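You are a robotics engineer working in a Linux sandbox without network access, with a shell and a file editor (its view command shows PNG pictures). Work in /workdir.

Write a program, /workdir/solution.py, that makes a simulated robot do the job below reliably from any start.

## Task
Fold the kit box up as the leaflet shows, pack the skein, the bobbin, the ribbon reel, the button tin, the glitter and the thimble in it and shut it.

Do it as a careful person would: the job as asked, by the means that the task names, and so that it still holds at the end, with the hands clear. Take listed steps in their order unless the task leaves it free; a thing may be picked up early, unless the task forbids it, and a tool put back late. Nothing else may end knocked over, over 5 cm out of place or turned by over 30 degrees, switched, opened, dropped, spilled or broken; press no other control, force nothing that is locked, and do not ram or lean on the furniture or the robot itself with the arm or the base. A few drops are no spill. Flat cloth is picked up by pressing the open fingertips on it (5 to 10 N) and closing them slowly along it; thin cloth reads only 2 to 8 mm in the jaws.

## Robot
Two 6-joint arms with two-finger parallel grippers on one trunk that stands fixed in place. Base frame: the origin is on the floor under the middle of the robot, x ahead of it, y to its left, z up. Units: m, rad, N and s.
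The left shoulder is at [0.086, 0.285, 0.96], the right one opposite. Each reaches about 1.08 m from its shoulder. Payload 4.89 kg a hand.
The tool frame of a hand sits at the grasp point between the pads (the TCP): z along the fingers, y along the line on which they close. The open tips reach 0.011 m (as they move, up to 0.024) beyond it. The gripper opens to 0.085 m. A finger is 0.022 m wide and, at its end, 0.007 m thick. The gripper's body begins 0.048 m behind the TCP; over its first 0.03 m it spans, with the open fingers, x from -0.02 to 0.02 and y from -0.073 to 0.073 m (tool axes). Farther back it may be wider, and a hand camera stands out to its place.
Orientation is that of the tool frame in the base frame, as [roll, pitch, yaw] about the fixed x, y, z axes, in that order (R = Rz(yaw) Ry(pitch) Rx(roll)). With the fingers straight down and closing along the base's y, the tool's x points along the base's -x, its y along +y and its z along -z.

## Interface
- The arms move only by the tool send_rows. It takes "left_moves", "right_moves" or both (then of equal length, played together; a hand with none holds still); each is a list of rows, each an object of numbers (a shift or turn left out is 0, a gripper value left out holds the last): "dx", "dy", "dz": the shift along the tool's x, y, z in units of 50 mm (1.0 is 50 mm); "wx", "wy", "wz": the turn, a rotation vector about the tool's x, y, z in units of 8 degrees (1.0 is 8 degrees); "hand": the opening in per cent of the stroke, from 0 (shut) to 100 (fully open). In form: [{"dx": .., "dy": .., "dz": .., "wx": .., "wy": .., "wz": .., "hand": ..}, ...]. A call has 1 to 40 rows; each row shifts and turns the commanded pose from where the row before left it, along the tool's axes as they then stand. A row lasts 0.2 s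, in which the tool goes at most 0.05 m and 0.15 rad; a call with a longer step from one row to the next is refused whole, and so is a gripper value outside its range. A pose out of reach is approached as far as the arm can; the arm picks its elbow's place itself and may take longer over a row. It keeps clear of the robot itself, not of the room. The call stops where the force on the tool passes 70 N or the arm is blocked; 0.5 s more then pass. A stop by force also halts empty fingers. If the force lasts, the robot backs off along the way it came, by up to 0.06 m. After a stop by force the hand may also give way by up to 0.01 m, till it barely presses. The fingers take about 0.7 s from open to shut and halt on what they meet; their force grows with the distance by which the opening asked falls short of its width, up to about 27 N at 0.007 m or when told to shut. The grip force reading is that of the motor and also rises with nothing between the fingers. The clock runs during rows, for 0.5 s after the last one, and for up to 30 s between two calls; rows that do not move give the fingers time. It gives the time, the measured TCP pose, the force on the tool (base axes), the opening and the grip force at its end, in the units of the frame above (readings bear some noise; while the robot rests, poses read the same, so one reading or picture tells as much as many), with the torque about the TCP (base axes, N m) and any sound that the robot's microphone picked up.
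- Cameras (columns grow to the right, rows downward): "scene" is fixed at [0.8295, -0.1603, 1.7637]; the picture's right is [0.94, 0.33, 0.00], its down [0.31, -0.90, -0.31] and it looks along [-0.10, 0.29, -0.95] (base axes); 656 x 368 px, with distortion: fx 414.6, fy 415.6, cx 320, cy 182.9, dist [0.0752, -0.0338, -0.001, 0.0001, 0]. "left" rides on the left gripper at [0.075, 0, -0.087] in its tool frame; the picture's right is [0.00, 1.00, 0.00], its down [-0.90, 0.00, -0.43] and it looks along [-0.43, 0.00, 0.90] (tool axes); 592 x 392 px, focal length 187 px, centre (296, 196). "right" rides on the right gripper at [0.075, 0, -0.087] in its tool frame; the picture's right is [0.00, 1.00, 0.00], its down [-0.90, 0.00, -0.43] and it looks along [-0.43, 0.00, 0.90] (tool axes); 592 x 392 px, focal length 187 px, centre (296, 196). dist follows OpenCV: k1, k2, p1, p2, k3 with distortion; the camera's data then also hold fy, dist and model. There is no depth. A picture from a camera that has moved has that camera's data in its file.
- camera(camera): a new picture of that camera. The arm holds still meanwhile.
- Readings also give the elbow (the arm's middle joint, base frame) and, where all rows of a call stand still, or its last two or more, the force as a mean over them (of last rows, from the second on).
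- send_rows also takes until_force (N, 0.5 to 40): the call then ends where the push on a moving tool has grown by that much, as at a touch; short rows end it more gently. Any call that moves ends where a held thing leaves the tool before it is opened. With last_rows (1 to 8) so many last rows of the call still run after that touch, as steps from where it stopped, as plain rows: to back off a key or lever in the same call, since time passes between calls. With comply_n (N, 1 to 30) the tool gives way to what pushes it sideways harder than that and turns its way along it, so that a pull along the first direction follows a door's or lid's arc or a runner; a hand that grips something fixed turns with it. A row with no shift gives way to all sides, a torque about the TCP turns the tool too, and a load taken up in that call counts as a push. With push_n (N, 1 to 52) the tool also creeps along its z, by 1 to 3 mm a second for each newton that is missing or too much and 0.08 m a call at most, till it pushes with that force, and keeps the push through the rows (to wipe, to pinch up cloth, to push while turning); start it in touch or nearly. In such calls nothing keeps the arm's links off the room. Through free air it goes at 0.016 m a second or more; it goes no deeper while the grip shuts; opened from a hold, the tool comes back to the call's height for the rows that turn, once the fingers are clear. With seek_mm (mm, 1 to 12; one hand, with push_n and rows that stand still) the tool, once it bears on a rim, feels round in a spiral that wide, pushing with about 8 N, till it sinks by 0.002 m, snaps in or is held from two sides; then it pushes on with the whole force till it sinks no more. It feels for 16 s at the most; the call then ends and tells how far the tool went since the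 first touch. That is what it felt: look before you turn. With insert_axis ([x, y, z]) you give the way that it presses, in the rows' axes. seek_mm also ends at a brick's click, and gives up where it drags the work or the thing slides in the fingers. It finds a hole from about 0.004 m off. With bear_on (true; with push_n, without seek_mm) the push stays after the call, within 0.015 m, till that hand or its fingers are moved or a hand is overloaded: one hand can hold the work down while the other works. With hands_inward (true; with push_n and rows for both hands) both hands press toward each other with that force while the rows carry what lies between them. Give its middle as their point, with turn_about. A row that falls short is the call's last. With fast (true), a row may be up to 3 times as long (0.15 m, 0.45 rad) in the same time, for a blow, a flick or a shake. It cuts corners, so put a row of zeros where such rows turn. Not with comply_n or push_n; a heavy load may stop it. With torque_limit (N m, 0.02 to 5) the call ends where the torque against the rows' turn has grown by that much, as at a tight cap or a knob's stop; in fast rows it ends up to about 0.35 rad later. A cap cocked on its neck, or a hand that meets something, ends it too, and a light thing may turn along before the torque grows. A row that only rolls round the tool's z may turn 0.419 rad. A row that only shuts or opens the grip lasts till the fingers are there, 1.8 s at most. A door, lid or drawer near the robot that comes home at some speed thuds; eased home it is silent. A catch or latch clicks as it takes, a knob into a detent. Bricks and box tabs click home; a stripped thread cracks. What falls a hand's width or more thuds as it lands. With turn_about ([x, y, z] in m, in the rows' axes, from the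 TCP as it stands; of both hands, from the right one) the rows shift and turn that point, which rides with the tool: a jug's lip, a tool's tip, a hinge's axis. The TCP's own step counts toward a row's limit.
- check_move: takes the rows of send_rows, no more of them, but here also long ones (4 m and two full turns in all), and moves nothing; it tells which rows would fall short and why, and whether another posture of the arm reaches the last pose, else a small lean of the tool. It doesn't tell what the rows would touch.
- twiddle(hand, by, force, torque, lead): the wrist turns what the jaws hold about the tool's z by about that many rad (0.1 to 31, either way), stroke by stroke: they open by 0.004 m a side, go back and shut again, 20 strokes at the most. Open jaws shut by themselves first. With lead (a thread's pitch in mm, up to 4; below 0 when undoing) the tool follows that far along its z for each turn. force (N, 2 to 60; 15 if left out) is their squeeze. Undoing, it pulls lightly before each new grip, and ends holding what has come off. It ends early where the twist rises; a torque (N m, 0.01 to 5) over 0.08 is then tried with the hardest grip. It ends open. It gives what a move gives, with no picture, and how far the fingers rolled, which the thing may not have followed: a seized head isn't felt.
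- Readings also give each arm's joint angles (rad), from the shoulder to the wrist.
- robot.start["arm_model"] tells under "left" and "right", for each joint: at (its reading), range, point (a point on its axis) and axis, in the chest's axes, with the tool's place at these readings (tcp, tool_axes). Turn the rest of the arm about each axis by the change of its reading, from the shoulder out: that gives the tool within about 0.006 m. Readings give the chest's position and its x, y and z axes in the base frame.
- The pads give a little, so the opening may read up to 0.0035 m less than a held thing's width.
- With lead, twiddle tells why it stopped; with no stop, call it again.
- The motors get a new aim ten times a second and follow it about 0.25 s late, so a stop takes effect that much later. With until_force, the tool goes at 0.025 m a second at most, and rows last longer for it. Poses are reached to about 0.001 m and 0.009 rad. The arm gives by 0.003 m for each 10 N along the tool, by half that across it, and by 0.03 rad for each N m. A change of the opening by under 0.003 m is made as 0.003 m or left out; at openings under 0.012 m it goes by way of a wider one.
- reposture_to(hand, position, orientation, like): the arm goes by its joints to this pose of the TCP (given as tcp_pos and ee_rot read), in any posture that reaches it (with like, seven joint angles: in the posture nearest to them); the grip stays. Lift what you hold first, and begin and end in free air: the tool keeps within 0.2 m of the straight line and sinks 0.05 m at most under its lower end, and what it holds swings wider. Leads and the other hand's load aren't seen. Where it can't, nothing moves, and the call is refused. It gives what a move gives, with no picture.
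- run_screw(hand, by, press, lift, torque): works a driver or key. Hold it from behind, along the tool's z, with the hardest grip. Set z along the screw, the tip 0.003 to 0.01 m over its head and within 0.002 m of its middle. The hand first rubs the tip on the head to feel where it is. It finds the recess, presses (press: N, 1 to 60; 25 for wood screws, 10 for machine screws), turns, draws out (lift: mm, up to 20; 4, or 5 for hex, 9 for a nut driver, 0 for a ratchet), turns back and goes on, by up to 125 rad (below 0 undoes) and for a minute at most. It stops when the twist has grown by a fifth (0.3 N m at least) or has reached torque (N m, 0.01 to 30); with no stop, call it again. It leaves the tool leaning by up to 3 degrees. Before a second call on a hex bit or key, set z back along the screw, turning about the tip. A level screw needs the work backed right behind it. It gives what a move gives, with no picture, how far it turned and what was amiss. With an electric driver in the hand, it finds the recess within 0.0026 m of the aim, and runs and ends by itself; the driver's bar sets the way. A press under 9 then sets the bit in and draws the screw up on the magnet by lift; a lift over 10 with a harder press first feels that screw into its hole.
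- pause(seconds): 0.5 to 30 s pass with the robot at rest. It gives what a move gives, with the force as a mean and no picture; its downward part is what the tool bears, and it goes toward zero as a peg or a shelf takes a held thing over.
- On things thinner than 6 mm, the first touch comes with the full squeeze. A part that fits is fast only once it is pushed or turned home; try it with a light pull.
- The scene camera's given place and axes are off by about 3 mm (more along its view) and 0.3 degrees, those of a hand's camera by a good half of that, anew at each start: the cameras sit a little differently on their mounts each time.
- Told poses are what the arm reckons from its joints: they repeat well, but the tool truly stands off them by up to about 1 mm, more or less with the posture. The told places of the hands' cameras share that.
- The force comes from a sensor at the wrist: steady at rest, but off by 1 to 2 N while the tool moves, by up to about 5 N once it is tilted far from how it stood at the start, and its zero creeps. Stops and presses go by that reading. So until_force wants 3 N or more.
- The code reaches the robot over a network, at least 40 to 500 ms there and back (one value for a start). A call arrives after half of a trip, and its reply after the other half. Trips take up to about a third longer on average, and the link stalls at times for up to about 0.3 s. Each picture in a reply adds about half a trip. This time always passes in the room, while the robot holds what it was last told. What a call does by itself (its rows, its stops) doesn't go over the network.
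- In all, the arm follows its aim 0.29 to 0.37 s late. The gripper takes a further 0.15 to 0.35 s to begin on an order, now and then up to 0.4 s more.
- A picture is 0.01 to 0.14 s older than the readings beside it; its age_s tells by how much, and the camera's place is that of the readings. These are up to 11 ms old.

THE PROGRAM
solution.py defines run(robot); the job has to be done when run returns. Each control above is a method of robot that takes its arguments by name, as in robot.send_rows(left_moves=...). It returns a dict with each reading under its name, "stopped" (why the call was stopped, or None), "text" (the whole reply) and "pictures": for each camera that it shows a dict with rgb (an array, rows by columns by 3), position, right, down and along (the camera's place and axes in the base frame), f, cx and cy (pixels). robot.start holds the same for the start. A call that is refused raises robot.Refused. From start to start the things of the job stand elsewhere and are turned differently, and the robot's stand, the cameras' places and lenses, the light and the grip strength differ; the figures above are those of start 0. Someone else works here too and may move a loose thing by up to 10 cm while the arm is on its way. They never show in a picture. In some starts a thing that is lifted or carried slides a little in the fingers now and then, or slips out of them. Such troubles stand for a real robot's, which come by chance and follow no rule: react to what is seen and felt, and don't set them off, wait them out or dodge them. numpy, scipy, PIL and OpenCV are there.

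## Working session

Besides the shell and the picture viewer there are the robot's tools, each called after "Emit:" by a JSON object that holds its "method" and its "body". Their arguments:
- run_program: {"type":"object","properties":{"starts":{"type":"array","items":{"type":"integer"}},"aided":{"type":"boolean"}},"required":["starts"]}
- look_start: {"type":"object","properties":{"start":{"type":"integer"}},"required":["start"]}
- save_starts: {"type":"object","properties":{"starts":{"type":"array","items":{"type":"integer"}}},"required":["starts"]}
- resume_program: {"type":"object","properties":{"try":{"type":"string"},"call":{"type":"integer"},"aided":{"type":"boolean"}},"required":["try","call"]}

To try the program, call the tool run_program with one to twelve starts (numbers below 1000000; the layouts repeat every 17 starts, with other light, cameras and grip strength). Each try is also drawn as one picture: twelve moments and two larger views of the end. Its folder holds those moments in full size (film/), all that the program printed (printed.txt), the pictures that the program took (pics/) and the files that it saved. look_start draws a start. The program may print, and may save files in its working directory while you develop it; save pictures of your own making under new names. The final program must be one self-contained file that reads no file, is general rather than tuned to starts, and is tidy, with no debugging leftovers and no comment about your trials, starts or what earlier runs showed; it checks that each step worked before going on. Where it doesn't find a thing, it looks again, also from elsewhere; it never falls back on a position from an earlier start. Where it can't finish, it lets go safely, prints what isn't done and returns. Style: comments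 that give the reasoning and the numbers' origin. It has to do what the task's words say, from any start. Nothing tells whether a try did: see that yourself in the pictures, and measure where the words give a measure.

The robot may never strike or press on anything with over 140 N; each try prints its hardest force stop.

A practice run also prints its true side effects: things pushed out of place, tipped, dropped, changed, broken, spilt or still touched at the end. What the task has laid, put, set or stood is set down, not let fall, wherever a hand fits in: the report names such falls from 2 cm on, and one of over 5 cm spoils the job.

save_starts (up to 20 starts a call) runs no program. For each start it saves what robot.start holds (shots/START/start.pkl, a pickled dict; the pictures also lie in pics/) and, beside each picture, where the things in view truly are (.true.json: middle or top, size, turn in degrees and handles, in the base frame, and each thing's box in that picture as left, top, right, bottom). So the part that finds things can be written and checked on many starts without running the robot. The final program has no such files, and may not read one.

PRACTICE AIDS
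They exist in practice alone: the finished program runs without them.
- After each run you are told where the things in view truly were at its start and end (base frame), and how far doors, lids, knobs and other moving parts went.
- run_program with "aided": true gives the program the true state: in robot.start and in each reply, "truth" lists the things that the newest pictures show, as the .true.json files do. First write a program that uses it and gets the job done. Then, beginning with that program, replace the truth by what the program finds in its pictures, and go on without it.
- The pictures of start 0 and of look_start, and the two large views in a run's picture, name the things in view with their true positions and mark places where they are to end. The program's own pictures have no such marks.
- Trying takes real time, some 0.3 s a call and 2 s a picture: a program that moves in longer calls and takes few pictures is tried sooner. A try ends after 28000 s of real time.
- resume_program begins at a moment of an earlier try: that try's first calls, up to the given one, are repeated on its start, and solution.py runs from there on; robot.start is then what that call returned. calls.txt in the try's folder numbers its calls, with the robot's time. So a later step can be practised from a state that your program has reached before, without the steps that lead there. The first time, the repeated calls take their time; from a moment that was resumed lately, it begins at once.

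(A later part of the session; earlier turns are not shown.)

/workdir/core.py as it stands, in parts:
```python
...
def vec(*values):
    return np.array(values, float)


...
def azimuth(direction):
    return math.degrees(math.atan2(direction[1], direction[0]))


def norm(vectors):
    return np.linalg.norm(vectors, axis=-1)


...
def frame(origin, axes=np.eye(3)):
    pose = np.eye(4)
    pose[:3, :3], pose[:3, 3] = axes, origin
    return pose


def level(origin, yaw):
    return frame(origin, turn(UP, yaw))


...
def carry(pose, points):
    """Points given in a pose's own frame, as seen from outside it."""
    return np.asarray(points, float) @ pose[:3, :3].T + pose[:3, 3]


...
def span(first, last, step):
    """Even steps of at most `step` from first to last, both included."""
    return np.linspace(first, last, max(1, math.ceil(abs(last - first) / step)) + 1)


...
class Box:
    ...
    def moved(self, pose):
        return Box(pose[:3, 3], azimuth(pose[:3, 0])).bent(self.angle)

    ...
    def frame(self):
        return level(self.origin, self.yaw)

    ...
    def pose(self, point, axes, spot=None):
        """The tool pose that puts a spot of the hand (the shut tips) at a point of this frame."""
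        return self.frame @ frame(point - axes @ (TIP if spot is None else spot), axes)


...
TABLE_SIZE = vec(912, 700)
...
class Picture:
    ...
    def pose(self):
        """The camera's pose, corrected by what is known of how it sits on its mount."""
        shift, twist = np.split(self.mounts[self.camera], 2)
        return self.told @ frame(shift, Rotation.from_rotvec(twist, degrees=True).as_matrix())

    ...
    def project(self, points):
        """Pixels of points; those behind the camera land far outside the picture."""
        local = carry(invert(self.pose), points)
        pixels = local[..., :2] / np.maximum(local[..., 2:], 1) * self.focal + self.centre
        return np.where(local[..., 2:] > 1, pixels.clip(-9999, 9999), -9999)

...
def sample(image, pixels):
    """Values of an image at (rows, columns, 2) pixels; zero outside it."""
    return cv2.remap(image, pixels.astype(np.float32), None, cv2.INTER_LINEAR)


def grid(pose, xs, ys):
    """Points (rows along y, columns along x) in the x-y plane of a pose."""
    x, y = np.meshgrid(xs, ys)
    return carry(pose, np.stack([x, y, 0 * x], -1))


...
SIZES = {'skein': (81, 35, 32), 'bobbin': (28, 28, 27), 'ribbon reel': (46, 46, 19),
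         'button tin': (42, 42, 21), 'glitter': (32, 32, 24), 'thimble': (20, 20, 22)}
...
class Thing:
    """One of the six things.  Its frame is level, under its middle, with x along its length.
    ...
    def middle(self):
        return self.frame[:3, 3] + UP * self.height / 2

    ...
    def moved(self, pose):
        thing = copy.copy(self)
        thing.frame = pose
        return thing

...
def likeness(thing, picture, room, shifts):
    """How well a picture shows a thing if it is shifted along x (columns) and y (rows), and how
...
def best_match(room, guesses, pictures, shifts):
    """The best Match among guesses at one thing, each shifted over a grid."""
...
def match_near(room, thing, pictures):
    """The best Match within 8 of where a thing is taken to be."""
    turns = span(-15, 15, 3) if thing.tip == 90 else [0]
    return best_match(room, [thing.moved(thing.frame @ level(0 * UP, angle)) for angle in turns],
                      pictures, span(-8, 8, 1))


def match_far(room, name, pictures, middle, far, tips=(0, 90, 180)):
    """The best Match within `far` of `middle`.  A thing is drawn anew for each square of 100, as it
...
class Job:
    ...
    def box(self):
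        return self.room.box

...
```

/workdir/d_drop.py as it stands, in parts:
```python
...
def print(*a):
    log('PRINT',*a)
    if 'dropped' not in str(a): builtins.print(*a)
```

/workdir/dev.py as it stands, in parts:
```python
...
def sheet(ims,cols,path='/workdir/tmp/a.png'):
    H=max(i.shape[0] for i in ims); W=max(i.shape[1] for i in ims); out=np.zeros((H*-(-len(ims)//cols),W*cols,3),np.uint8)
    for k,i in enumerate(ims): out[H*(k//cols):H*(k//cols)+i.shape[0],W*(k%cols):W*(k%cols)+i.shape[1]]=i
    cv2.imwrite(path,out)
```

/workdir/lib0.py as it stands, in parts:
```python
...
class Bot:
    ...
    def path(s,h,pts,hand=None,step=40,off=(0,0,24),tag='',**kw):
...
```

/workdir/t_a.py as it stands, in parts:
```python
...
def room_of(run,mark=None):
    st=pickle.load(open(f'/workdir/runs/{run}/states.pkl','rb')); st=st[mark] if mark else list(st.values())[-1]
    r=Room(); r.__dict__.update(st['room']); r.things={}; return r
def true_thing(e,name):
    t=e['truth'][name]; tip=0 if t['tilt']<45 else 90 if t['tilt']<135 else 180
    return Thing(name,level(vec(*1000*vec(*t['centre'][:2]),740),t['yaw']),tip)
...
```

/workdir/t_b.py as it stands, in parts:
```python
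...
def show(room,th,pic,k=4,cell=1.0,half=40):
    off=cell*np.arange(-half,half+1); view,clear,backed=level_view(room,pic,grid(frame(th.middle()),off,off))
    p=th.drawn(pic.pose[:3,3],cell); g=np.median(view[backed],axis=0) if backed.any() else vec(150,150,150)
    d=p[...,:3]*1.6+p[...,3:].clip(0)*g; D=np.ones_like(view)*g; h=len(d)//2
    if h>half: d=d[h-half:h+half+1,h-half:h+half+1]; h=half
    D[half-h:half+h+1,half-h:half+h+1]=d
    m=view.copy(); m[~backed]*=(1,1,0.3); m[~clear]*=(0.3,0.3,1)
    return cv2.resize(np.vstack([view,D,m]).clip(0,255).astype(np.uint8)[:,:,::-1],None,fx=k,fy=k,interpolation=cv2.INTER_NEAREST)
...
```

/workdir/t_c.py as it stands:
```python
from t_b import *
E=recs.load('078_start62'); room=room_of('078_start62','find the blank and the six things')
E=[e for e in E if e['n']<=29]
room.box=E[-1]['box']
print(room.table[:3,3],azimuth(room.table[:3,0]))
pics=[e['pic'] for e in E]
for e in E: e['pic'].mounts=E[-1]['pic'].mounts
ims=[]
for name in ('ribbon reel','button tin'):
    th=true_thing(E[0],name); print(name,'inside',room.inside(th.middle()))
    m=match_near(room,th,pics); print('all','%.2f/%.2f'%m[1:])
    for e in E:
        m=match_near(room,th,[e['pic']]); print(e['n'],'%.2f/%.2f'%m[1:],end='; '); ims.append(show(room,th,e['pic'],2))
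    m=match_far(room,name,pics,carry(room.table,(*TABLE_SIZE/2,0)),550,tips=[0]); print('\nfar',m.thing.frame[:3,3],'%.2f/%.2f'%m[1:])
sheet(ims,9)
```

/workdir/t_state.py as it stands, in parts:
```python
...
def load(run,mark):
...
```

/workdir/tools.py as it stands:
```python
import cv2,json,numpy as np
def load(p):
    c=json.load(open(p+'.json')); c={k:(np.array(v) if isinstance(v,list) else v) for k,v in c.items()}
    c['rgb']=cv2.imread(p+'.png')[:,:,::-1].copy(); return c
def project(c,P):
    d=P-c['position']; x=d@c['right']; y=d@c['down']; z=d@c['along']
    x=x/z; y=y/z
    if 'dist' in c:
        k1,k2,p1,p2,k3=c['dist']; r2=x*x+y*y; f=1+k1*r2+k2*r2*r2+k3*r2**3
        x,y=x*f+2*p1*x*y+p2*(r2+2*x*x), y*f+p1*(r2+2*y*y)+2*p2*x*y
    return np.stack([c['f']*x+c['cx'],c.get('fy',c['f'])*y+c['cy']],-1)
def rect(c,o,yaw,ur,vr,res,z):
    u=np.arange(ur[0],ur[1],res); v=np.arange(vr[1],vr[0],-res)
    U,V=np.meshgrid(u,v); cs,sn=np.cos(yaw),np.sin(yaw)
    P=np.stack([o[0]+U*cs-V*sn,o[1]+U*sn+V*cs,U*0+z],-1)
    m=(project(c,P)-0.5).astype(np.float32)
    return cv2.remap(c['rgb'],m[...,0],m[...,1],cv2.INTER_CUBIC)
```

```bash
cd /workdir; cat >> t_c.py <<'EOF'
mid=carry(room.table,(*TABLE_SIZE/2,0)); offsets=np.arange(50-550,550,100)
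spots=grid(frame(vec(*mid[:2],room.top)),offsets,offsets).reshape(-1,3)
res=[]
for s in spots:
    g=Thing('ribbon reel',level(s,0)); m=best_match(room,[g],pics,span(-50,50,3.2)); res.append((m.likeness,m.views,m.thing.frame[:2,3],s))
for r in sorted(res,key=lambda r:-r[0])[:6]: print(r)
s=sorted(res,key=lambda r:-r[0])[0][3]
for p in pics:
    a,b=likeness(Thing('ribbon reel',level(s,0)),p,room,span(-50,50,3.2)); print(np.max(a),np.max(b),np.max(a*b))
EOF
export OMP_NUM_THREADS=1 OPENBLAS_NUM_THREADS=1; python t_c.py | tail -16
```

```text
far [178.66 296.62 739.6 ] 0.00/0.00
(np.float64(0.5957199335098267), np.float64(1.0), array([186.66, 295.25]), array([236.66, 345.25, 739.6 ]))
(np.float64(0.5788131952285767), np.float64(1.0), array([186.66, 295.25]), array([236.66, 245.25, 739.6 ]))
(np.float64(0.4295206072581553), np.float64(1.7315350006534058), array([889.78, 235.87]), array([936.66, 245.25, 739.6 ]))
(np.float64(0.41869167895146486), np.float64(3.364260948238009), array([592.91, 198.37]), array([636.66, 245.25, 739.6 ]))
(np.float64(0.4065839532280022), np.float64(2.8047102269941124), array([583.53, 198.37]), array([536.66, 245.25, 739.6 ]))
(np.float64(0.35703823664950957), np.float64(2.705235885191315), array([417.91, 195.25]), array([436.66, 245.25, 739.6 ]))
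0.34826988 0.724231568907596 0.252228041463823
0.0 0.7322738236707671 0.0
0.0 0.7449472927281131 0.0
0.0661685 0.8572438269724622 0.04564461301246282
0.59571993 1.0 0.5957199335098267
0 0 0
0 0 0
0 0 0
0 0 0
```

```bash
cd /workdir; cat > t_c.py <<'EOF'
from t_b import *
E=recs.load('078_start62'); room=room_of('078_start62','find the blank and the six things')
E=[e for e in E if e['n']<=29]
room.box=E[-1]['box']; print(room.box.origin,room.box.yaw)
pics=[e['pic'] for e in E]
for e in E: e['pic'].mounts=E[-1]['pic'].mounts
ims=[]
for xy in ((186.66,295.25),(592.9,198.4),(417.9,195.25),(890,236)):
    th=Thing('ribbon reel',level(vec(*xy,room.top),0))
    for e in E:
        m=match_near(room,th,[e['pic']]); print(e['n'],'%.2f/%.2f'%m[1:],end='; '); ims.append(show(room,th,e['pic'],1,1.0,50))
    print()
sheet(ims,18)
EOF
export OMP_NUM_THREADS=1 OPENBLAS_NUM_THREADS=1; python t_c.py; grep -n "Traceback" -A12 runs/078_start62/log.txt | head -40
```

```text
[549.94 365.01 739.6 ] 11.411908571364568
3 0.00/0.00; 5 0.00/0.00; 8 0.00/0.00; 11 0.00/0.00; 13 0.00/0.00; 22 0.00/0.00; 25 0.00/0.00; 27 0.00/0.00; 29 0.00/0.00; 
3 0.00/0.00; 5 0.00/0.00; 8 0.00/0.00; 11 0.00/0.00; 13 0.00/0.00; 22 0.00/0.00; 25 0.00/0.00; 27 0.00/0.00; 29 0.08/0.30; 
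3 0.00/0.00; 5 0.28/0.95; 8 0.41/0.98; 11 0.00/0.00; 13 0.26/0.70; 22 0.00/0.00; 25 0.00/0.00; 27 0.00/0.00; 29 0.00/0.00; 
3 0.00/0.00; 5 0.00/0.00; 8 0.00/0.00; 11 0.00/0.00; 13 0.00/0.00; 22 0.59/0.83; 25 0.57/1.00; 27 0.00/0.00; 29 0.00/0.00; 
1739:Traceback (most recent call last):
1740-  File "solution.py", line 2886, in wrapped
1741-    try: step(job,*a)
1742-         ~~~~^^^^^^^^
1743-  File "solution.py", line 2697, in pack
1744-    raise Trouble(f'the {name} could not be packed')
1745-<run_path>.Trouble: the skein could not be packed
1746-
1747-PRINT Stopped: the skein could not be packed.
1748-PRINT Not done: pack the skein, pack the bobbin, pack the ribbon reel, pack the button tin, pack the glitter, pack the thimble, count the contents, shut the lid.
1749-804 t2496 L[-518.   215.2  199.2] F[-1.  0. -0.] w85.0  
```

View /workdir/tmp/a.png

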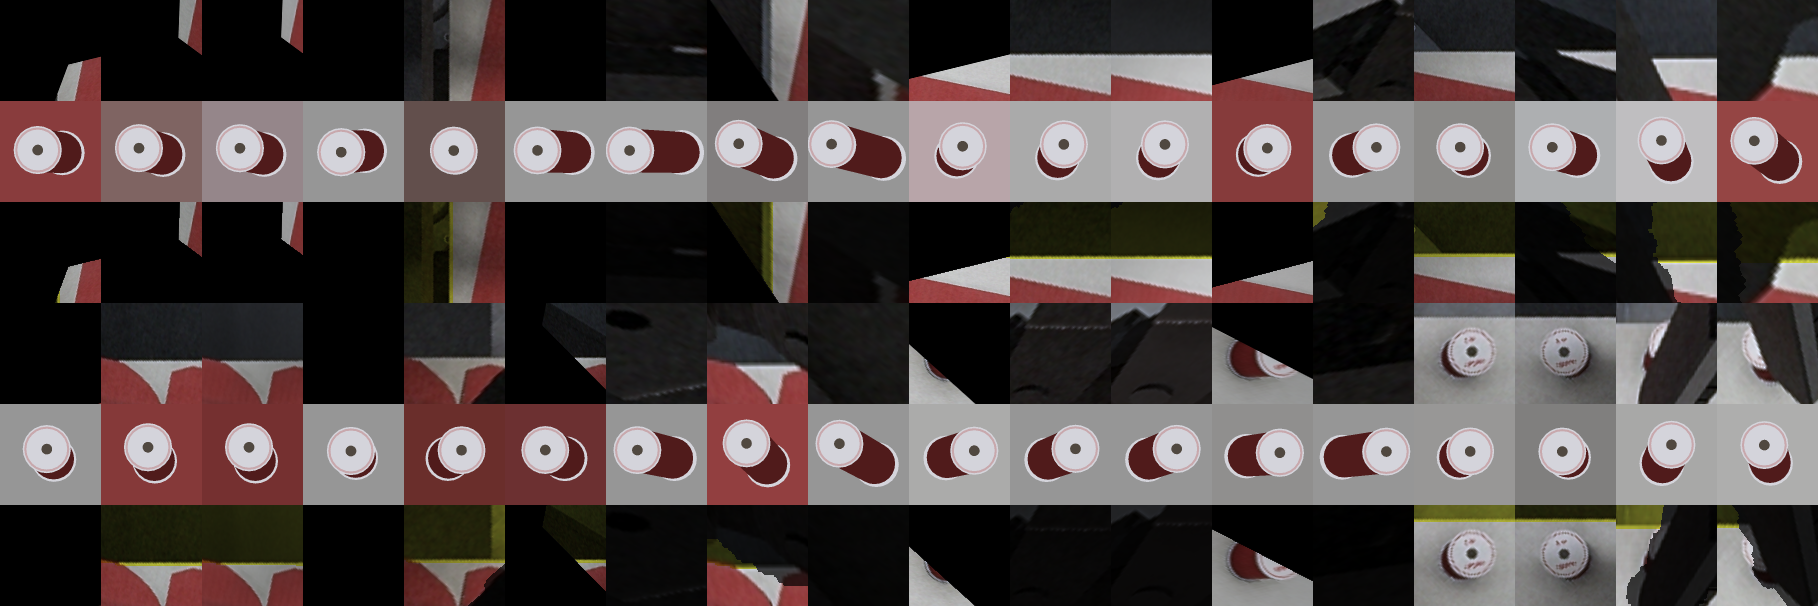

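View /workdir/runs/078_start62/pics/000_scene.png

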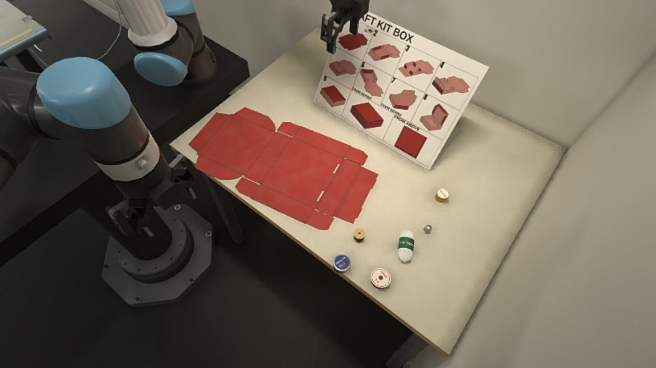

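```bash
cd /workdir; ls runs/078_start62; grep -n "^ *8[3-5][ :.]" runs/078_start62/calls.txt | cut -c1-600; python - <<'EOF'
from dev import *
import lay
print([k for k in dir(lay) if not k.startswith('_')][:20])
EOF
```

```text
calls.txt
film
film.png
log.txt
pics
printed.txt
rec.pkl
solution.py
states.pkl
83:83 273.4 s camera
84:84 279.1 s send_rows
85:85 280.3 s pause
['cv2', 'glob', 'json', 'load', 'np', 'project', 'rect', 'truth']
```

```bash
cd /workdir; for s in 63 66 67; do echo "#### $s"; grep "=====\|PRINT\|TRUE\|found" runs/078_start$s/log.txt | sed -n '/fold the back wall/,$p' | cut -c1-130 | uniq | head -70; done
```

```text
#### 63
===== fold the back wall call 263
===== dropped skein tilt 24
PRINT The skein gave trouble: dropped
    TRUE skein [539. 274. 759.] inbox [-53.1  44.7  19.3] yaw 84.0 tilt 180
    found skein [541.2 274.4] tip 90 yaw 83 inbox [-50.9  45.2]  err 2
    TRUE skein [539. 273. 759.] inbox [-53.1  43.7  19.3] yaw 83.0 tilt 178
    TRUE skein [586. 261. 774.] inbox [-4.4 33.4 34.3] yaw -91.0 tilt 178
    TRUE skein [588. 259. 759.] inbox [-3.3 33.8 19.3] yaw -92.0 tilt 180
    found skein [589.3 259.1] tip 90 yaw -92 inbox [-2.1 34. ]  err 1
===== pack the skein call 300
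===== dropped bobbin tilt 32
PRINT The bobbin gave trouble: dropped
    TRUE bobbin [744. 234. 754.] inbox [153.6  11.   14.3] yaw -32.0 tilt 90
    found bobbin [744.9 233.2] tip 90 yaw 60 inbox [154.5  10.3]  err 1
    TRUE bobbin [630. 213. 807.] inbox [ 41.2 -13.1  67.3] yaw 179.0 tilt 90
    TRUE bobbin [630. 211. 757.] inbox [ 39.7 -13.4  17.3] yaw 178.0 tilt 90
    found bobbin [631.8 209.8] tip 90 yaw -92 inbox [ 41.5 -14.5]  err 2
===== pack the bobbin call 334
===== dropped ribbon reel tilt 27
PRINT The ribbon reel gave trouble: dropped
    TRUE ribbon reel [758. 181. 749.] inbox [169.3 -41.5   9.3] yaw 43.0 tilt 0
    found ribbon reel [759.1 182.2] tip 0 yaw 0 inbox [170.3 -40.2]  err 2
    TRUE ribbon reel [758. 182. 750.] inbox [169.2 -40.5  10.3] yaw 43.0 tilt 1
    TRUE ribbon reel [582. 174. 790.] inbox [ -6.1 -53.7  50.3] yaw 86.0 tilt 1
    TRUE ribbon reel [581. 174. 752.] inbox [ -6.2 -53.9  12.3] yaw 86.0 tilt 0
    found ribbon reel [581.2 173.9] tip 0 yaw 43 inbox [ -6. -54.]  err 0
===== pack the ribbon reel call 377
===== dropped button tin tilt 2
PRINT The button tin gave trouble: dropped
    TRUE button tin [740. 175. 750.] inbox [151.3 -47.5  10.3] yaw 53.0 tilt 180
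    found button tin [594.7 549. ] tip 90 yaw -9 inbox [ -6.1 321.6]  err 401
PRINT The button tin gave trouble: the arms have no way to do it
    found button tin [599.7 545. ] tip 90 yaw -24 inbox [ -1.  317.7]  err 396
PRINT The button tin gave trouble: the arms have no way to do it
    found button tin [607.7 537. ] tip 90 yaw -30 inbox [  7.3 310. ]  err 385
PRINT The button tin gave trouble: the arms have no way to do it
===== FINDFAIL button tin {'name': 'button tin', 'centre': [0.74, 0.175, 0.75], 'size': [0.042, 0.042, 0.021], 'yaw': 53.0, 'tilt'
    found button tin [743. 177.] tip 180 yaw 53 inbox [154.2 -45.4]  err 4
    TRUE button tin [632. 214. 821.] inbox [ 41.6 -12.6  81.3] yaw 103.0 tilt 180
PRINT The button tin gave trouble: it met something on the way down
    TRUE button tin [632. 214. 796.] inbox [ 42.1 -12.3  56.3] yaw 103.0 tilt 180
PRINT The button tin gave trouble: it met something on the way down
    TRUE button tin [631. 213. 797.] inbox [ 41.2 -13.1  57.3] yaw 103.0 tilt 178
PRINT The button tin gave trouble: it met something on the way down
PRINT Stopped: the button tin could not be packed.
PRINT Not done: pack the button tin, pack the glitter, pack the thimble, count the contents, shut the lid.
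#### 66
===== fold the back wall call 264
===== dropped skein tilt 28
PRINT The skein gave trouble: dropped
    TRUE skein [684. 350. 756.] inbox [ 84.8 180.4  16.4] yaw -105.0 tilt 180
    found skein [683.4 349.7] tip 90 yaw 74 inbox [ 84.3 180.1]  err 1
    TRUE skein [683. 350. 756.] inbox [ 83.8 180.4  16.4] yaw -105.0 tilt 178
    TRUE skein [594. 209. 825.] inbox [ 1.  35.6 85.4] yaw -94.0 tilt 178
    TRUE skein [593. 209. 759.] inbox [ 0.5 35.4 19.4] yaw -93.0 tilt 180
    found skein [593.  210.1] tip 90 yaw 88 inbox [ 0.5 36.5]  err 1
===== pack the skein call 301
===== dropped bobbin tilt 27
PRINT The bobbin gave trouble: dropped
    TRUE bobbin [654. 207. 756.] inbox [61.7 35.9 16.4] yaw -35.0 tilt 0
    found bobbin [654.8 207.1] tip 0 yaw 0 inbox [62.5 36. ]  err 1
    found bobbin [653.8 206.1] tip 0 yaw 0 inbox [61.6 35. ]  err 1
    TRUE bobbin [654. 206. 757.] inbox [61.8 34.9 17.4] yaw -35.0 tilt 1
    TRUE bobbin [639. 209. 811.] inbox [46.4 37.6 71.4] yaw -52.0 tilt 0
    TRUE bobbin [638. 208. 756.] inbox [45.4 36.5 16.4] yaw -52.0 tilt 0
    found bobbin [638.6 208.5] tip 0 yaw -18 inbox [46. 37.]  err 1
===== pack the bobbin call 339
PRINT The ribbon reel gave trouble: the left jaws hold nothing
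    TRUE ribbon reel [815. 415. 749.] inbox [212.6 251.6   9.4] yaw -69.0 tilt 0
    found ribbon reel [815.1 414.6] tip 0 yaw 0 inbox [212.6 251.2]  err 0
===== dropped ribbon reel tilt 35
PRINT The ribbon reel gave trouble: dropped
    TRUE ribbon reel [619. 146. 766.] inbox [ 30.5 -26.9  26.4] yaw -147.0 tilt 90
===== FINDFAIL ribbon reel {'name': 'ribbon reel', 'centre': [0.619, 0.146, 0.766], 'size': [0.046, 0.046, 0.019], 'yaw': -147.0, 
===== pack the ribbon reel call 418
    TRUE button tin [768. 164. 767.] inbox [178.2  -0.2  27.4] yaw -26.0 tilt 0
    TRUE button tin [769. 164. 750.] inbox [179.2  -0.2  10.4] yaw -26.0 tilt 0
    found button tin [768.8 162.1] tip 0 yaw 0 inbox [179.1  -2. ]  err 2
===== dropped button tin tilt 7
PRINT The button tin gave trouble: dropped
    TRUE button tin [730. 167. 761.] inbox [139.5  -0.9  21.4] yaw 43.0 tilt 90
===== FINDFAIL button tin {'name': 'button tin', 'centre': [0.73, 0.167, 0.761], 'size': [0.042, 0.042, 0.021], 'yaw': 43.0, 'tilt
    TRUE button tin [538. 164. 814.] inbox [-51.1 -11.6  74.4] yaw 88.0 tilt 90
    TRUE button tin [538. 164. 764.] inbox [-51.  -11.4  24.4] yaw 88.0 tilt 90
    found button tin [538.3 162.5] tip 90 yaw 3 inbox [-50.6 -12.9]  err 2
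===== pack the button tin call 578
    TRUE glitter [859. 161. 768.] inbox [269.   -0.3  28.4] yaw 114.0 tilt 0
    TRUE glitter [859. 161. 752.] inbox [269.   -0.3  12.4] yaw 114.0 tilt 0
    found glitter [859.  161.2] tip 0 yaw 0 inbox [269.  -0.]  err 0
===== dropped glitter tilt 30
PRINT The glitter gave trouble: dropped
    TRUE glitter [653. 114. 759.] inbox [ 65.5 -57.3  19.4] yaw 89.0 tilt 90
===== FINDFAIL glitter {'name': 'glitter', 'centre': [0.653, 0.114, 0.759], 'size': [0.032, 0.032, 0.024], 'yaw': 89.0, 'tilt': 90
PRINT The glitter gave trouble: the arms have no way to do it
===== FINDFAIL glitter {'name': 'glitter', 'centre': [0.653, 0.114, 0.759], 'size': [0.032, 0.032, 0.024], 'yaw': 89.0, 'tilt': 90
PRINT The glitter gave trouble: the arms have no way to do it
===== FINDFAIL glitter {'name': 'glitter', 'centre': [0.653, 0.114, 0.759], 'size': [0.032, 0.032, 0.024], 'yaw': 89.0, 'tilt': 90
PRINT The glitter gave trouble: the arms have no way to do it
===== FINDFAIL glitter {'name': 'glitter', 'centre': [0.653, 0.114, 0.759], 'size': [0.032, 0.032, 0.024], 'yaw': 89.0, 'tilt': 90
PRINT The glitter gave trouble: the arms have no way to do it
===== FINDFAIL glitter {'name': 'glitter', 'centre': [0.653, 0.114, 0.759], 'size': [0.032, 0.032, 0.024], 'yaw': 89.0, 'tilt': 90
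PRINT The glitter gave trouble: the arms have no way to do it
===== FINDFAIL glitter {'name': 'glitter', 'centre': [0.653, 0.114, 0.759], 'size': [0.032, 0.032, 0.024], 'yaw': 89.0, 'tilt': 90
PRINT The glitter gave trouble: the arms have no way to do it
===== FINDFAIL glitter {'name': 'glitter', 'centre': [0.653, 0.114, 0.759], 'size': [0.032, 0.032, 0.024], 'yaw': 89.0, 'tilt': 90
PRINT The glitter gave trouble: the arms have no way to do it
===== FINDFAIL glitter {'name': 'glitter', 'centre': [0.653, 0.114, 0.759], 'size': [0.032, 0.032, 0.024], 'yaw': 89.0, 'tilt': 90
PRINT The glitter gave trouble: the arms have no way to do it
===== FINDFAIL glitter {'name': 'glitter', 'centre': [0.653, 0.114, 0.759], 'size': [0.032, 0.032, 0.024], 'yaw': 89.0, 'tilt': 90
===== pack the glitter call 958
===== dropped thimble tilt 28
PRINT The thimble gave trouble: dropped
    TRUE thimble [537. 221. 754.] inbox [-54.9  44.7  14.4] yaw 67.0 tilt 0
    found thimble [538.5 220.4] tip 0 yaw 0 inbox [-53.3  44.2]  err 2
===== pack the thimble call 978
===== FINDFAIL ribbon reel {'name': 'ribbon reel', 'centre': [0.619, 0.146, 0.766], 'size': [0.046, 0.046, 0.019], 'yaw': -147.0, 
===== FINDFAIL glitter {'name': 'glitter', 'centre': [0.653, 0.114, 0.759], 'size': [0.032, 0.032, 0.024], 'yaw': 89.0, 'tilt': 90
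#### 67
===== fold the back wall call 250
    TRUE skein [992. 381. 756.] inbox [397.9 -27.9  16.2] yaw 100.0 tilt 2
===== dropped skein tilt 29
PRINT The skein gave trouble: dropped
    TRUE skein [732. 325. 756.] inbox [140.7  40.   16.2] yaw 94.0 tilt 0
    found skein [732.1 325.9] tip 90 yaw 94 inbox [141.2  40.8]  err 1
    TRUE skein [733. 325. 756.] inbox [141.6  39.6  16.2] yaw 94.0 tilt 3
    TRUE skein [609. 253. 795.] inbox [-3.5 31.3 55.2] yaw 116.0 tilt 3
    TRUE skein [609. 253. 759.] inbox [-3.7 31.8 19.2] yaw 116.0 tilt 0
    found skein [609.4 254. ] tip 90 yaw 117 inbox [-2.9 32.5]  err 1
===== pack the skein call 287
===== dropped bobbin tilt 18
PRINT The bobbin gave trouble: dropped
    TRUE bobbin [638. 266. 756.] inbox [28.1 29.7 16.2] yaw 13.0 tilt 0
    found bobbin [637.7 266.6] tip 0 yaw 0 inbox [28.1 30.4]  err 1
===== pack the bobbin call 323
===== dropped ribbon reel tilt 31
PRINT The ribbon reel gave trouble: dropped
    TRUE ribbon reel [759. 143. 749.] inbox [  81.5 -134.4    9.2] yaw 119.0 tilt 0
    found ribbon reel [758.9 143.8] tip 0 yaw 0 inbox [  81.7 -133.6]  err 1
    TRUE ribbon reel [759. 142. 750.] inbox [  81.  -135.3   10.2] yaw 119.0 tilt 1
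    TRUE ribbon reel [645. 175. 819.] inbox [ -6.3 -54.9  79.2] yaw 85.0 tilt 1
    TRUE ribbon reel [644. 174. 752.] inbox [ -5.8 -55.   12.2] yaw 86.0 tilt 0
    found ribbon reel [642.9 174.7] tip 0 yaw -33 inbox [ -6.5 -53.9]  err 1
===== pack the ribbon reel call 361
===== dropped button tin tilt 34
PRINT The button tin gave trouble: dropped
    TRUE button tin [723. 280. 750.] inbox [112.6   3.7  10.2] yaw -9.0 tilt 0
    found button tin [722.2 280.1] tip 0 yaw 0 inbox [112.    4.1]  err 1
    found button tin [724.2 281.1] tip 0 yaw 0 inbox [114.2   4.1]  err 2
    TRUE button tin [678. 217. 821.] inbox [ 43.3 -31.5  81.2] yaw -28.0 tilt 0
    TRUE button tin [679. 217. 753.] inbox [ 44.3 -31.3  13.2] yaw -28.0 tilt 0
    found button tin [678.5 216.6] tip 0 yaw -18 inbox [ 43.7 -31.4]  err 1
===== pack the button tin call 402
===== dropped glitter tilt 31
PRINT The glitter gave trouble: dropped
    TRUE glitter [674. 267. 755.] inbox [62.3 15.6 15.2] yaw 177.0 tilt 0
    found glitter [673.1 266.6] tip 0 yaw 0 inbox [61.3 15.6]  err 1
PRINT The glitter gave trouble: the arms have no way to do it
    found glitter [672.1 266.6] tip 0 yaw 0 inbox [60.4 16.1]  err 2
PRINT The glitter gave trouble: the arms have no way to do it
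    found glitter [672.1 266.6] tip 0 yaw 0 inbox [60.4 16.1]  err 2
PRINT The glitter gave trouble: the arms have no way to do it
    found glitter [672.1 266.6] tip 0 yaw 0 inbox [60.4 16.1]  err 2
PRINT The glitter gave trouble: the arms have no way to do it
    found glitter [672.1 266.6] tip 0 yaw 0 inbox [60.4 16.1]  err 2
PRINT The glitter gave trouble: the arms have no way to do it
    found glitter [672.1 266.6] tip 0 yaw 0 inbox [60.4 16.1]  err 2
PRINT The glitter gave trouble: the arms have no way to do it
    found glitter [672.1 266.6] tip 0 yaw 0 inbox [60.4 16.1]  err 2
PRINT The glitter gave trouble: the arms have no way to do it
    found glitter [672.1 266.6] tip 0 yaw 0 inbox [60.4 16.1]  err 2
PRINT The glitter gave trouble: the arms have no way to do it
    found glitter [672.1 266.6] tip 0 yaw 0 inbox [60.4 16.1]  err 2
PRINT The glitter gave trouble: the arms have no way to do it
    found glitter [672.1 266.6] tip 0 yaw 0 inbox [60.4 16.1]  err 2
===== pack the glitter call 431
    found thimble [834.3 118.4] tip 0 yaw 0 inbox [ 138.6 -189.2]  err 2
===== dropped thimble tilt 21
PRINT The thimble gave trouble: dropped
    TRUE thimble [772. 132. 751.] inbox [  86.4 -148.    11.2] yaw -58.0 tilt 0
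    found thimble [770.1 132.6] tip 0 yaw 0 inbox [  85.  -146.6]  err 2
    TRUE thimble [772. 132. 751.] inbox [  86.4 -148.    11.2] yaw -58.0 tilt 1
    TRUE thimble [565. 240. 798.] inbox [-46.3  40.7  58.2] yaw -60.0 tilt 2
    TRUE thimble [567. 241. 754.] inbox [-46.   40.5  14.2] yaw -61.0 tilt 0
    found thimble [567.4 240.9] tip 0 yaw -3 inbox [-45.7  40.2]  err 0
===== pack the thimble call 478
===== count the contents call 482
    TRUE skein [622. 258. 759.] inbox [ 9.4 30.8 19.2] yaw 117.0 tilt 0
    TRUE bobbin [651. 273. 756.] inbox [42.1 30.6 16.2] yaw 15.0 tilt 0
```

```bash
cd /workdir; cat > t_d.py <<'EOF'
# odd-pose data set from the drop runs
from t_b import *
import glob,os
D=[]
for run in sorted(glob.glob('runs/078_start*'))+['runs/074_start52']:
    r=os.path.basename(run); E=recs.load(r); room=room_of(r); last={}
    for e in E:
        if e['pic'].camera=='scene' or e['box'] is None or e['box'].angle['back wall']<15 or e['box'].angle['lid']>30: continue
        for n in SIZES:
            t=e['truth'].get(n)
            if not t or (t['tilt']<15 and n!='skein') or (n=='skein' and (t['tilt']<15 or t['tilt']>165)) or t['foot_top_z'][0]>0.75: continue
            c=1000*vec(*t['centre']); eye=e['pic'].pose[:3,3]
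            if norm(eye-c)>330 or eye[2]-c[2]<0.7*norm(eye-c): continue
            if sample(e['pic'].clear,e['pic'].project(c[None,None]))[0,0]<0.9: continue
            key=(r,n,t['tilt']//10,tuple((c//8).astype(int)))
            last.setdefault(key,[]).append(e)
    for key,es in last.items():
        print(key[:3],len(es),es[0]['truth'][key[1]]['centre'],es[0]['truth'][key[1]]['yaw'],[e['n'] for e in es[:5]])
        D.append((key,room,[{k:e[k] for k in ('n','pic','box','truth')} for e in es[:5]]))
pickle.dump(D,open('tmp/odd.pkl','wb'))
EOF
export OMP_NUM_THREADS=1 OPENBLAS_NUM_THREADS=1; time python t_d.py
```

```text
('078_start62', 'skein', 5) 10 [0.725, 0.326, 0.777] 53.0 [346, 347, 349, 351, 388]
('078_start62', 'skein', 4) 10 [0.736, 0.331, 0.775] 50.0 [415, 416, 418, 420, 451]
('078_start62', 'skein', 4) 40 [0.741, 0.34, 0.774] 52.0 [476, 481, 483, 485, 493]
('078_start63', 'bobbin', 9) 5 [0.744, 0.234, 0.754] -32.0 [314, 316, 318, 320, 325]
('078_start63', 'bobbin', 9) 50 [0.63, 0.211, 0.757] 178.0 [334, 351, 353, 355, 357]
('078_start63', 'button tin', 18) 24 [0.74, 0.175, 0.75] 53.0 [391, 393, 395, 397, 399]
('078_start63', 'button tin', 18) 1 [0.743, 0.176, 0.751] 52.0 [536]
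('078_start64', 'ribbon reel', 18) 7 [0.75, -0.227, 0.749] 99.0 [331, 333, 335, 341, 343]
('078_start64', 'ribbon reel', 17) 1 [0.751, -0.227, 0.75] 99.0 [354]
('078_start64', 'ribbon reel', 18) 6 [0.601, -0.127, 0.752] 134.0 [363, 378, 380, 391, 393]
('078_start64', 'ribbon reel', 18) 18 [0.597, -0.127, 0.752] 137.0 [408, 410, 412, 414, 416]
('078_start64', 'thimble', 9) 6 [0.636, -0.134, 0.752] 117.0 [442, 444, 446, 448, 450]
('078_start65', 'skein', 4) 3 [0.733, 0.25, 0.76] -122.0 [288, 290, 293]
('078_start65', 'skein', 4) 56 [0.685, 0.241, 0.76] -123.0 [304, 317, 324, 326, 328]
('078_start65', 'glitter', 9) 8 [0.561, 0.258, 0.759] -100.0 [485, 487, 489, 517, 534]
('078_start65', 'thimble', 9) 6 [0.8, 0.215, 0.749] -71.0 [517, 519, 521, 523, 525]
('078_start65', 'thimble', 9) 3 [0.608, 0.302, 0.752] -34.0 [540, 542, 544]
('078_start66', 'ribbon reel', 9) 96 [0.619, 0.146, 0.766] -147.0 [378, 379, 381, 383, 385]
('078_start66', 'button tin', 9) 13 [0.73, 0.167, 0.761] 43.0 [457, 459, 461, 463, 465]
('078_start66', 'button tin', 9) 77 [0.538, 0.164, 0.764] 88.0 [574, 576, 578, 590, 612]
('078_start66', 'glitter', 9) 68 [0.653, 0.114, 0.759] 89.0 [612, 614, 616, 618, 620]
('078_start68', 'glitter', 9) 7 [0.641, 0.103, 0.759] 87.0 [437, 439, 441, 456, 458]
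('078_start69', 'skein', 4) 5 [0.742, 0.297, 0.757] 18.0 [279, 281, 283, 285, 290]
('078_start69', 'skein', 4) 36 [0.592, 0.256, 0.76] 87.0 [300, 315, 317, 319, 329]
('078_start69', 'thimble', 9) 15 [0.544, 0.303, 0.752] -79.0 [469, 471, 473, 475, 477]
('078_start69', 'skein', 4) 1 [0.495, 0.318, 0.76] 138.0 [499]
('078_start69', 'thimble', 9) 1 [0.429, 0.31, 0.752] -24.0 [499]
('074_start52', 'button tin', 9) 6 [0.642, 0.155, 0.764] -84.0 [334, 336, 340, 342, 344]
real	0m34.102s
user	0m29.545s
sys	0m3.635s
```

```bash
cd /workdir; cat > t_e.py <<'EOF'
from t_b import *
D=pickle.load(open('tmp/odd.pkl','rb')); ims=[]
for key,room,es in D:
    name=key[1]
    if name=='skein' and es[0]['truth'][name]['centre'][2]<0.765 or len(es)<3: continue
    room.things={}; room.box=es[0]['box']; th=true_thing(es[0],name); tip=th.tip
    m=match_far(room,name,[e['pic'] for e in es[:3]],th.middle(),50,[tip])
    out=[]
    for e in es[:4]:
        room.box=e['box']; mm=match_near(room,m.thing,[e['pic']]); out.append('%.2f/%.1f'%mm[1:])
        t=m.thing.moved(level(th.frame[:3,3],azimuth(m.thing.frame[:3,0])))
        im=show(room,t,e['pic'],2,1.0,36); ims.append(im[:2*im.shape[0]//3])
    ims+= [ims[-1]*0]*(4-len(es[:4]))
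    print(key[:3],'%.2f/%.1f'%m[1:],'err %.0f'%norm(m.thing.frame[:2,3]-th.frame[:2,3]),'yaw %.0f'%azimuth(m.thing.frame[:3,0]),es[0]['truth'][name]['yaw'],out)
sheet(ims,12)
EOF
export OMP_NUM_THREADS=1 OPENBLAS_NUM_THREADS=1; time python t_e.py
```

```text
('078_start62', 'skein', 5) 0.18/2.3 err 6 yaw 43 53.0 ['0.08/0.8', '0.08/0.8', '0.33/1.0', '0.16/1.0']
('078_start62', 'skein', 4) 0.23/1.0 err 6 yaw 54 50.0 ['0.08/0.5', '0.08/0.5', '0.12/0.5', '0.06/0.7']
('078_start62', 'skein', 4) 0.20/1.0 err 43 yaw 103 52.0 ['0.00/0.0', '0.20/1.0', '0.00/0.0', '0.08/0.9']
('078_start63', 'bobbin', 9) 0.81/3.0 err 1 yaw 60 -32.0 ['0.79/1.0', '0.84/1.0', '0.80/1.0', '0.69/1.0']
('078_start63', 'bobbin', 9) 0.76/3.0 err 2 yaw -90 178.0 ['0.74/1.0', '0.78/1.0', '0.80/1.0', '0.77/1.0']
('078_start63', 'button tin', 18) 0.38/3.0 err 1 yaw 0 53.0 ['0.70/1.0', '0.26/1.0', '0.40/1.0', '0.63/1.0']
('078_start64', 'ribbon reel', 18) 0.23/3.0 err 2 yaw 0 99.0 ['0.23/1.0', '0.21/1.0', '0.25/1.0', '0.20/1.0']
('078_start64', 'ribbon reel', 18) 0.80/2.0 err 2 yaw 0 134.0 ['0.85/1.0', '0.79/1.0', '0.10/0.4', '0.56/1.0']
('078_start64', 'ribbon reel', 18) 0.81/3.0 err 1 yaw 0 137.0 ['0.82/1.0', '0.88/1.0', '0.85/1.0', '0.86/1.0']
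('078_start64', 'thimble', 9) 0.55/3.0 err 2 yaw -132 117.0 ['0.71/1.0', '0.76/1.0', '0.60/1.0', '0.64/1.0']
('078_start65', 'glitter', 9) 0.45/3.0 err 3 yaw -15 -100.0 ['0.49/1.0', '0.41/1.0', '0.51/1.0', '0.00/0.9']
('078_start65', 'thimble', 9) 0.62/3.0 err 2 yaw 18 -71.0 ['0.63/1.0', '0.66/1.0', '0.69/1.0', '0.58/1.0']
('078_start65', 'thimble', 9) 0.76/3.0 err 3 yaw 54 -34.0 ['0.79/1.0', '0.81/1.0', '0.80/1.0']
('078_start66', 'ribbon reel', 9) 0.25/3.0 err 49 yaw 75 -147.0 ['0.27/1.0', '0.28/1.0', '0.18/1.0', '0.26/1.0']
('078_start66', 'button tin', 9) 0.30/3.0 err 23 yaw 135 43.0 ['0.41/1.0', '0.40/1.0', '0.23/1.0', '0.41/1.0']
('078_start66', 'button tin', 9) 0.55/3.0 err 2 yaw 174 88.0 ['0.62/1.0', '0.63/1.0', '0.55/1.0', '0.56/1.0']
('078_start66', 'glitter', 9) 0.07/0.9 err 21 yaw -123 89.0 ['0.04/0.5', '0.00/0.2', '0.05/0.5', '0.03/0.3']
('078_start68', 'glitter', 9) 0.52/3.0 err 3 yaw -3 87.0 ['0.51/1.0', '0.52/1.0', '0.56/1.0', '0.27/1.0']
('078_start69', 'thimble', 9) 0.68/3.0 err 6 yaw 153 -79.0 ['0.75/1.0', '0.74/1.0', '0.74/1.0', '0.75/1.0']
('074_start52', 'button tin', 9) 0.47/2.8 err 0 yaw 15 -84.0 ['0.52/1.0', '0.44/1.0', '0.50/1.0', '0.52/1.0']
real	0m27.471s
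user	0m25.237s
sys	0m2.201s
```

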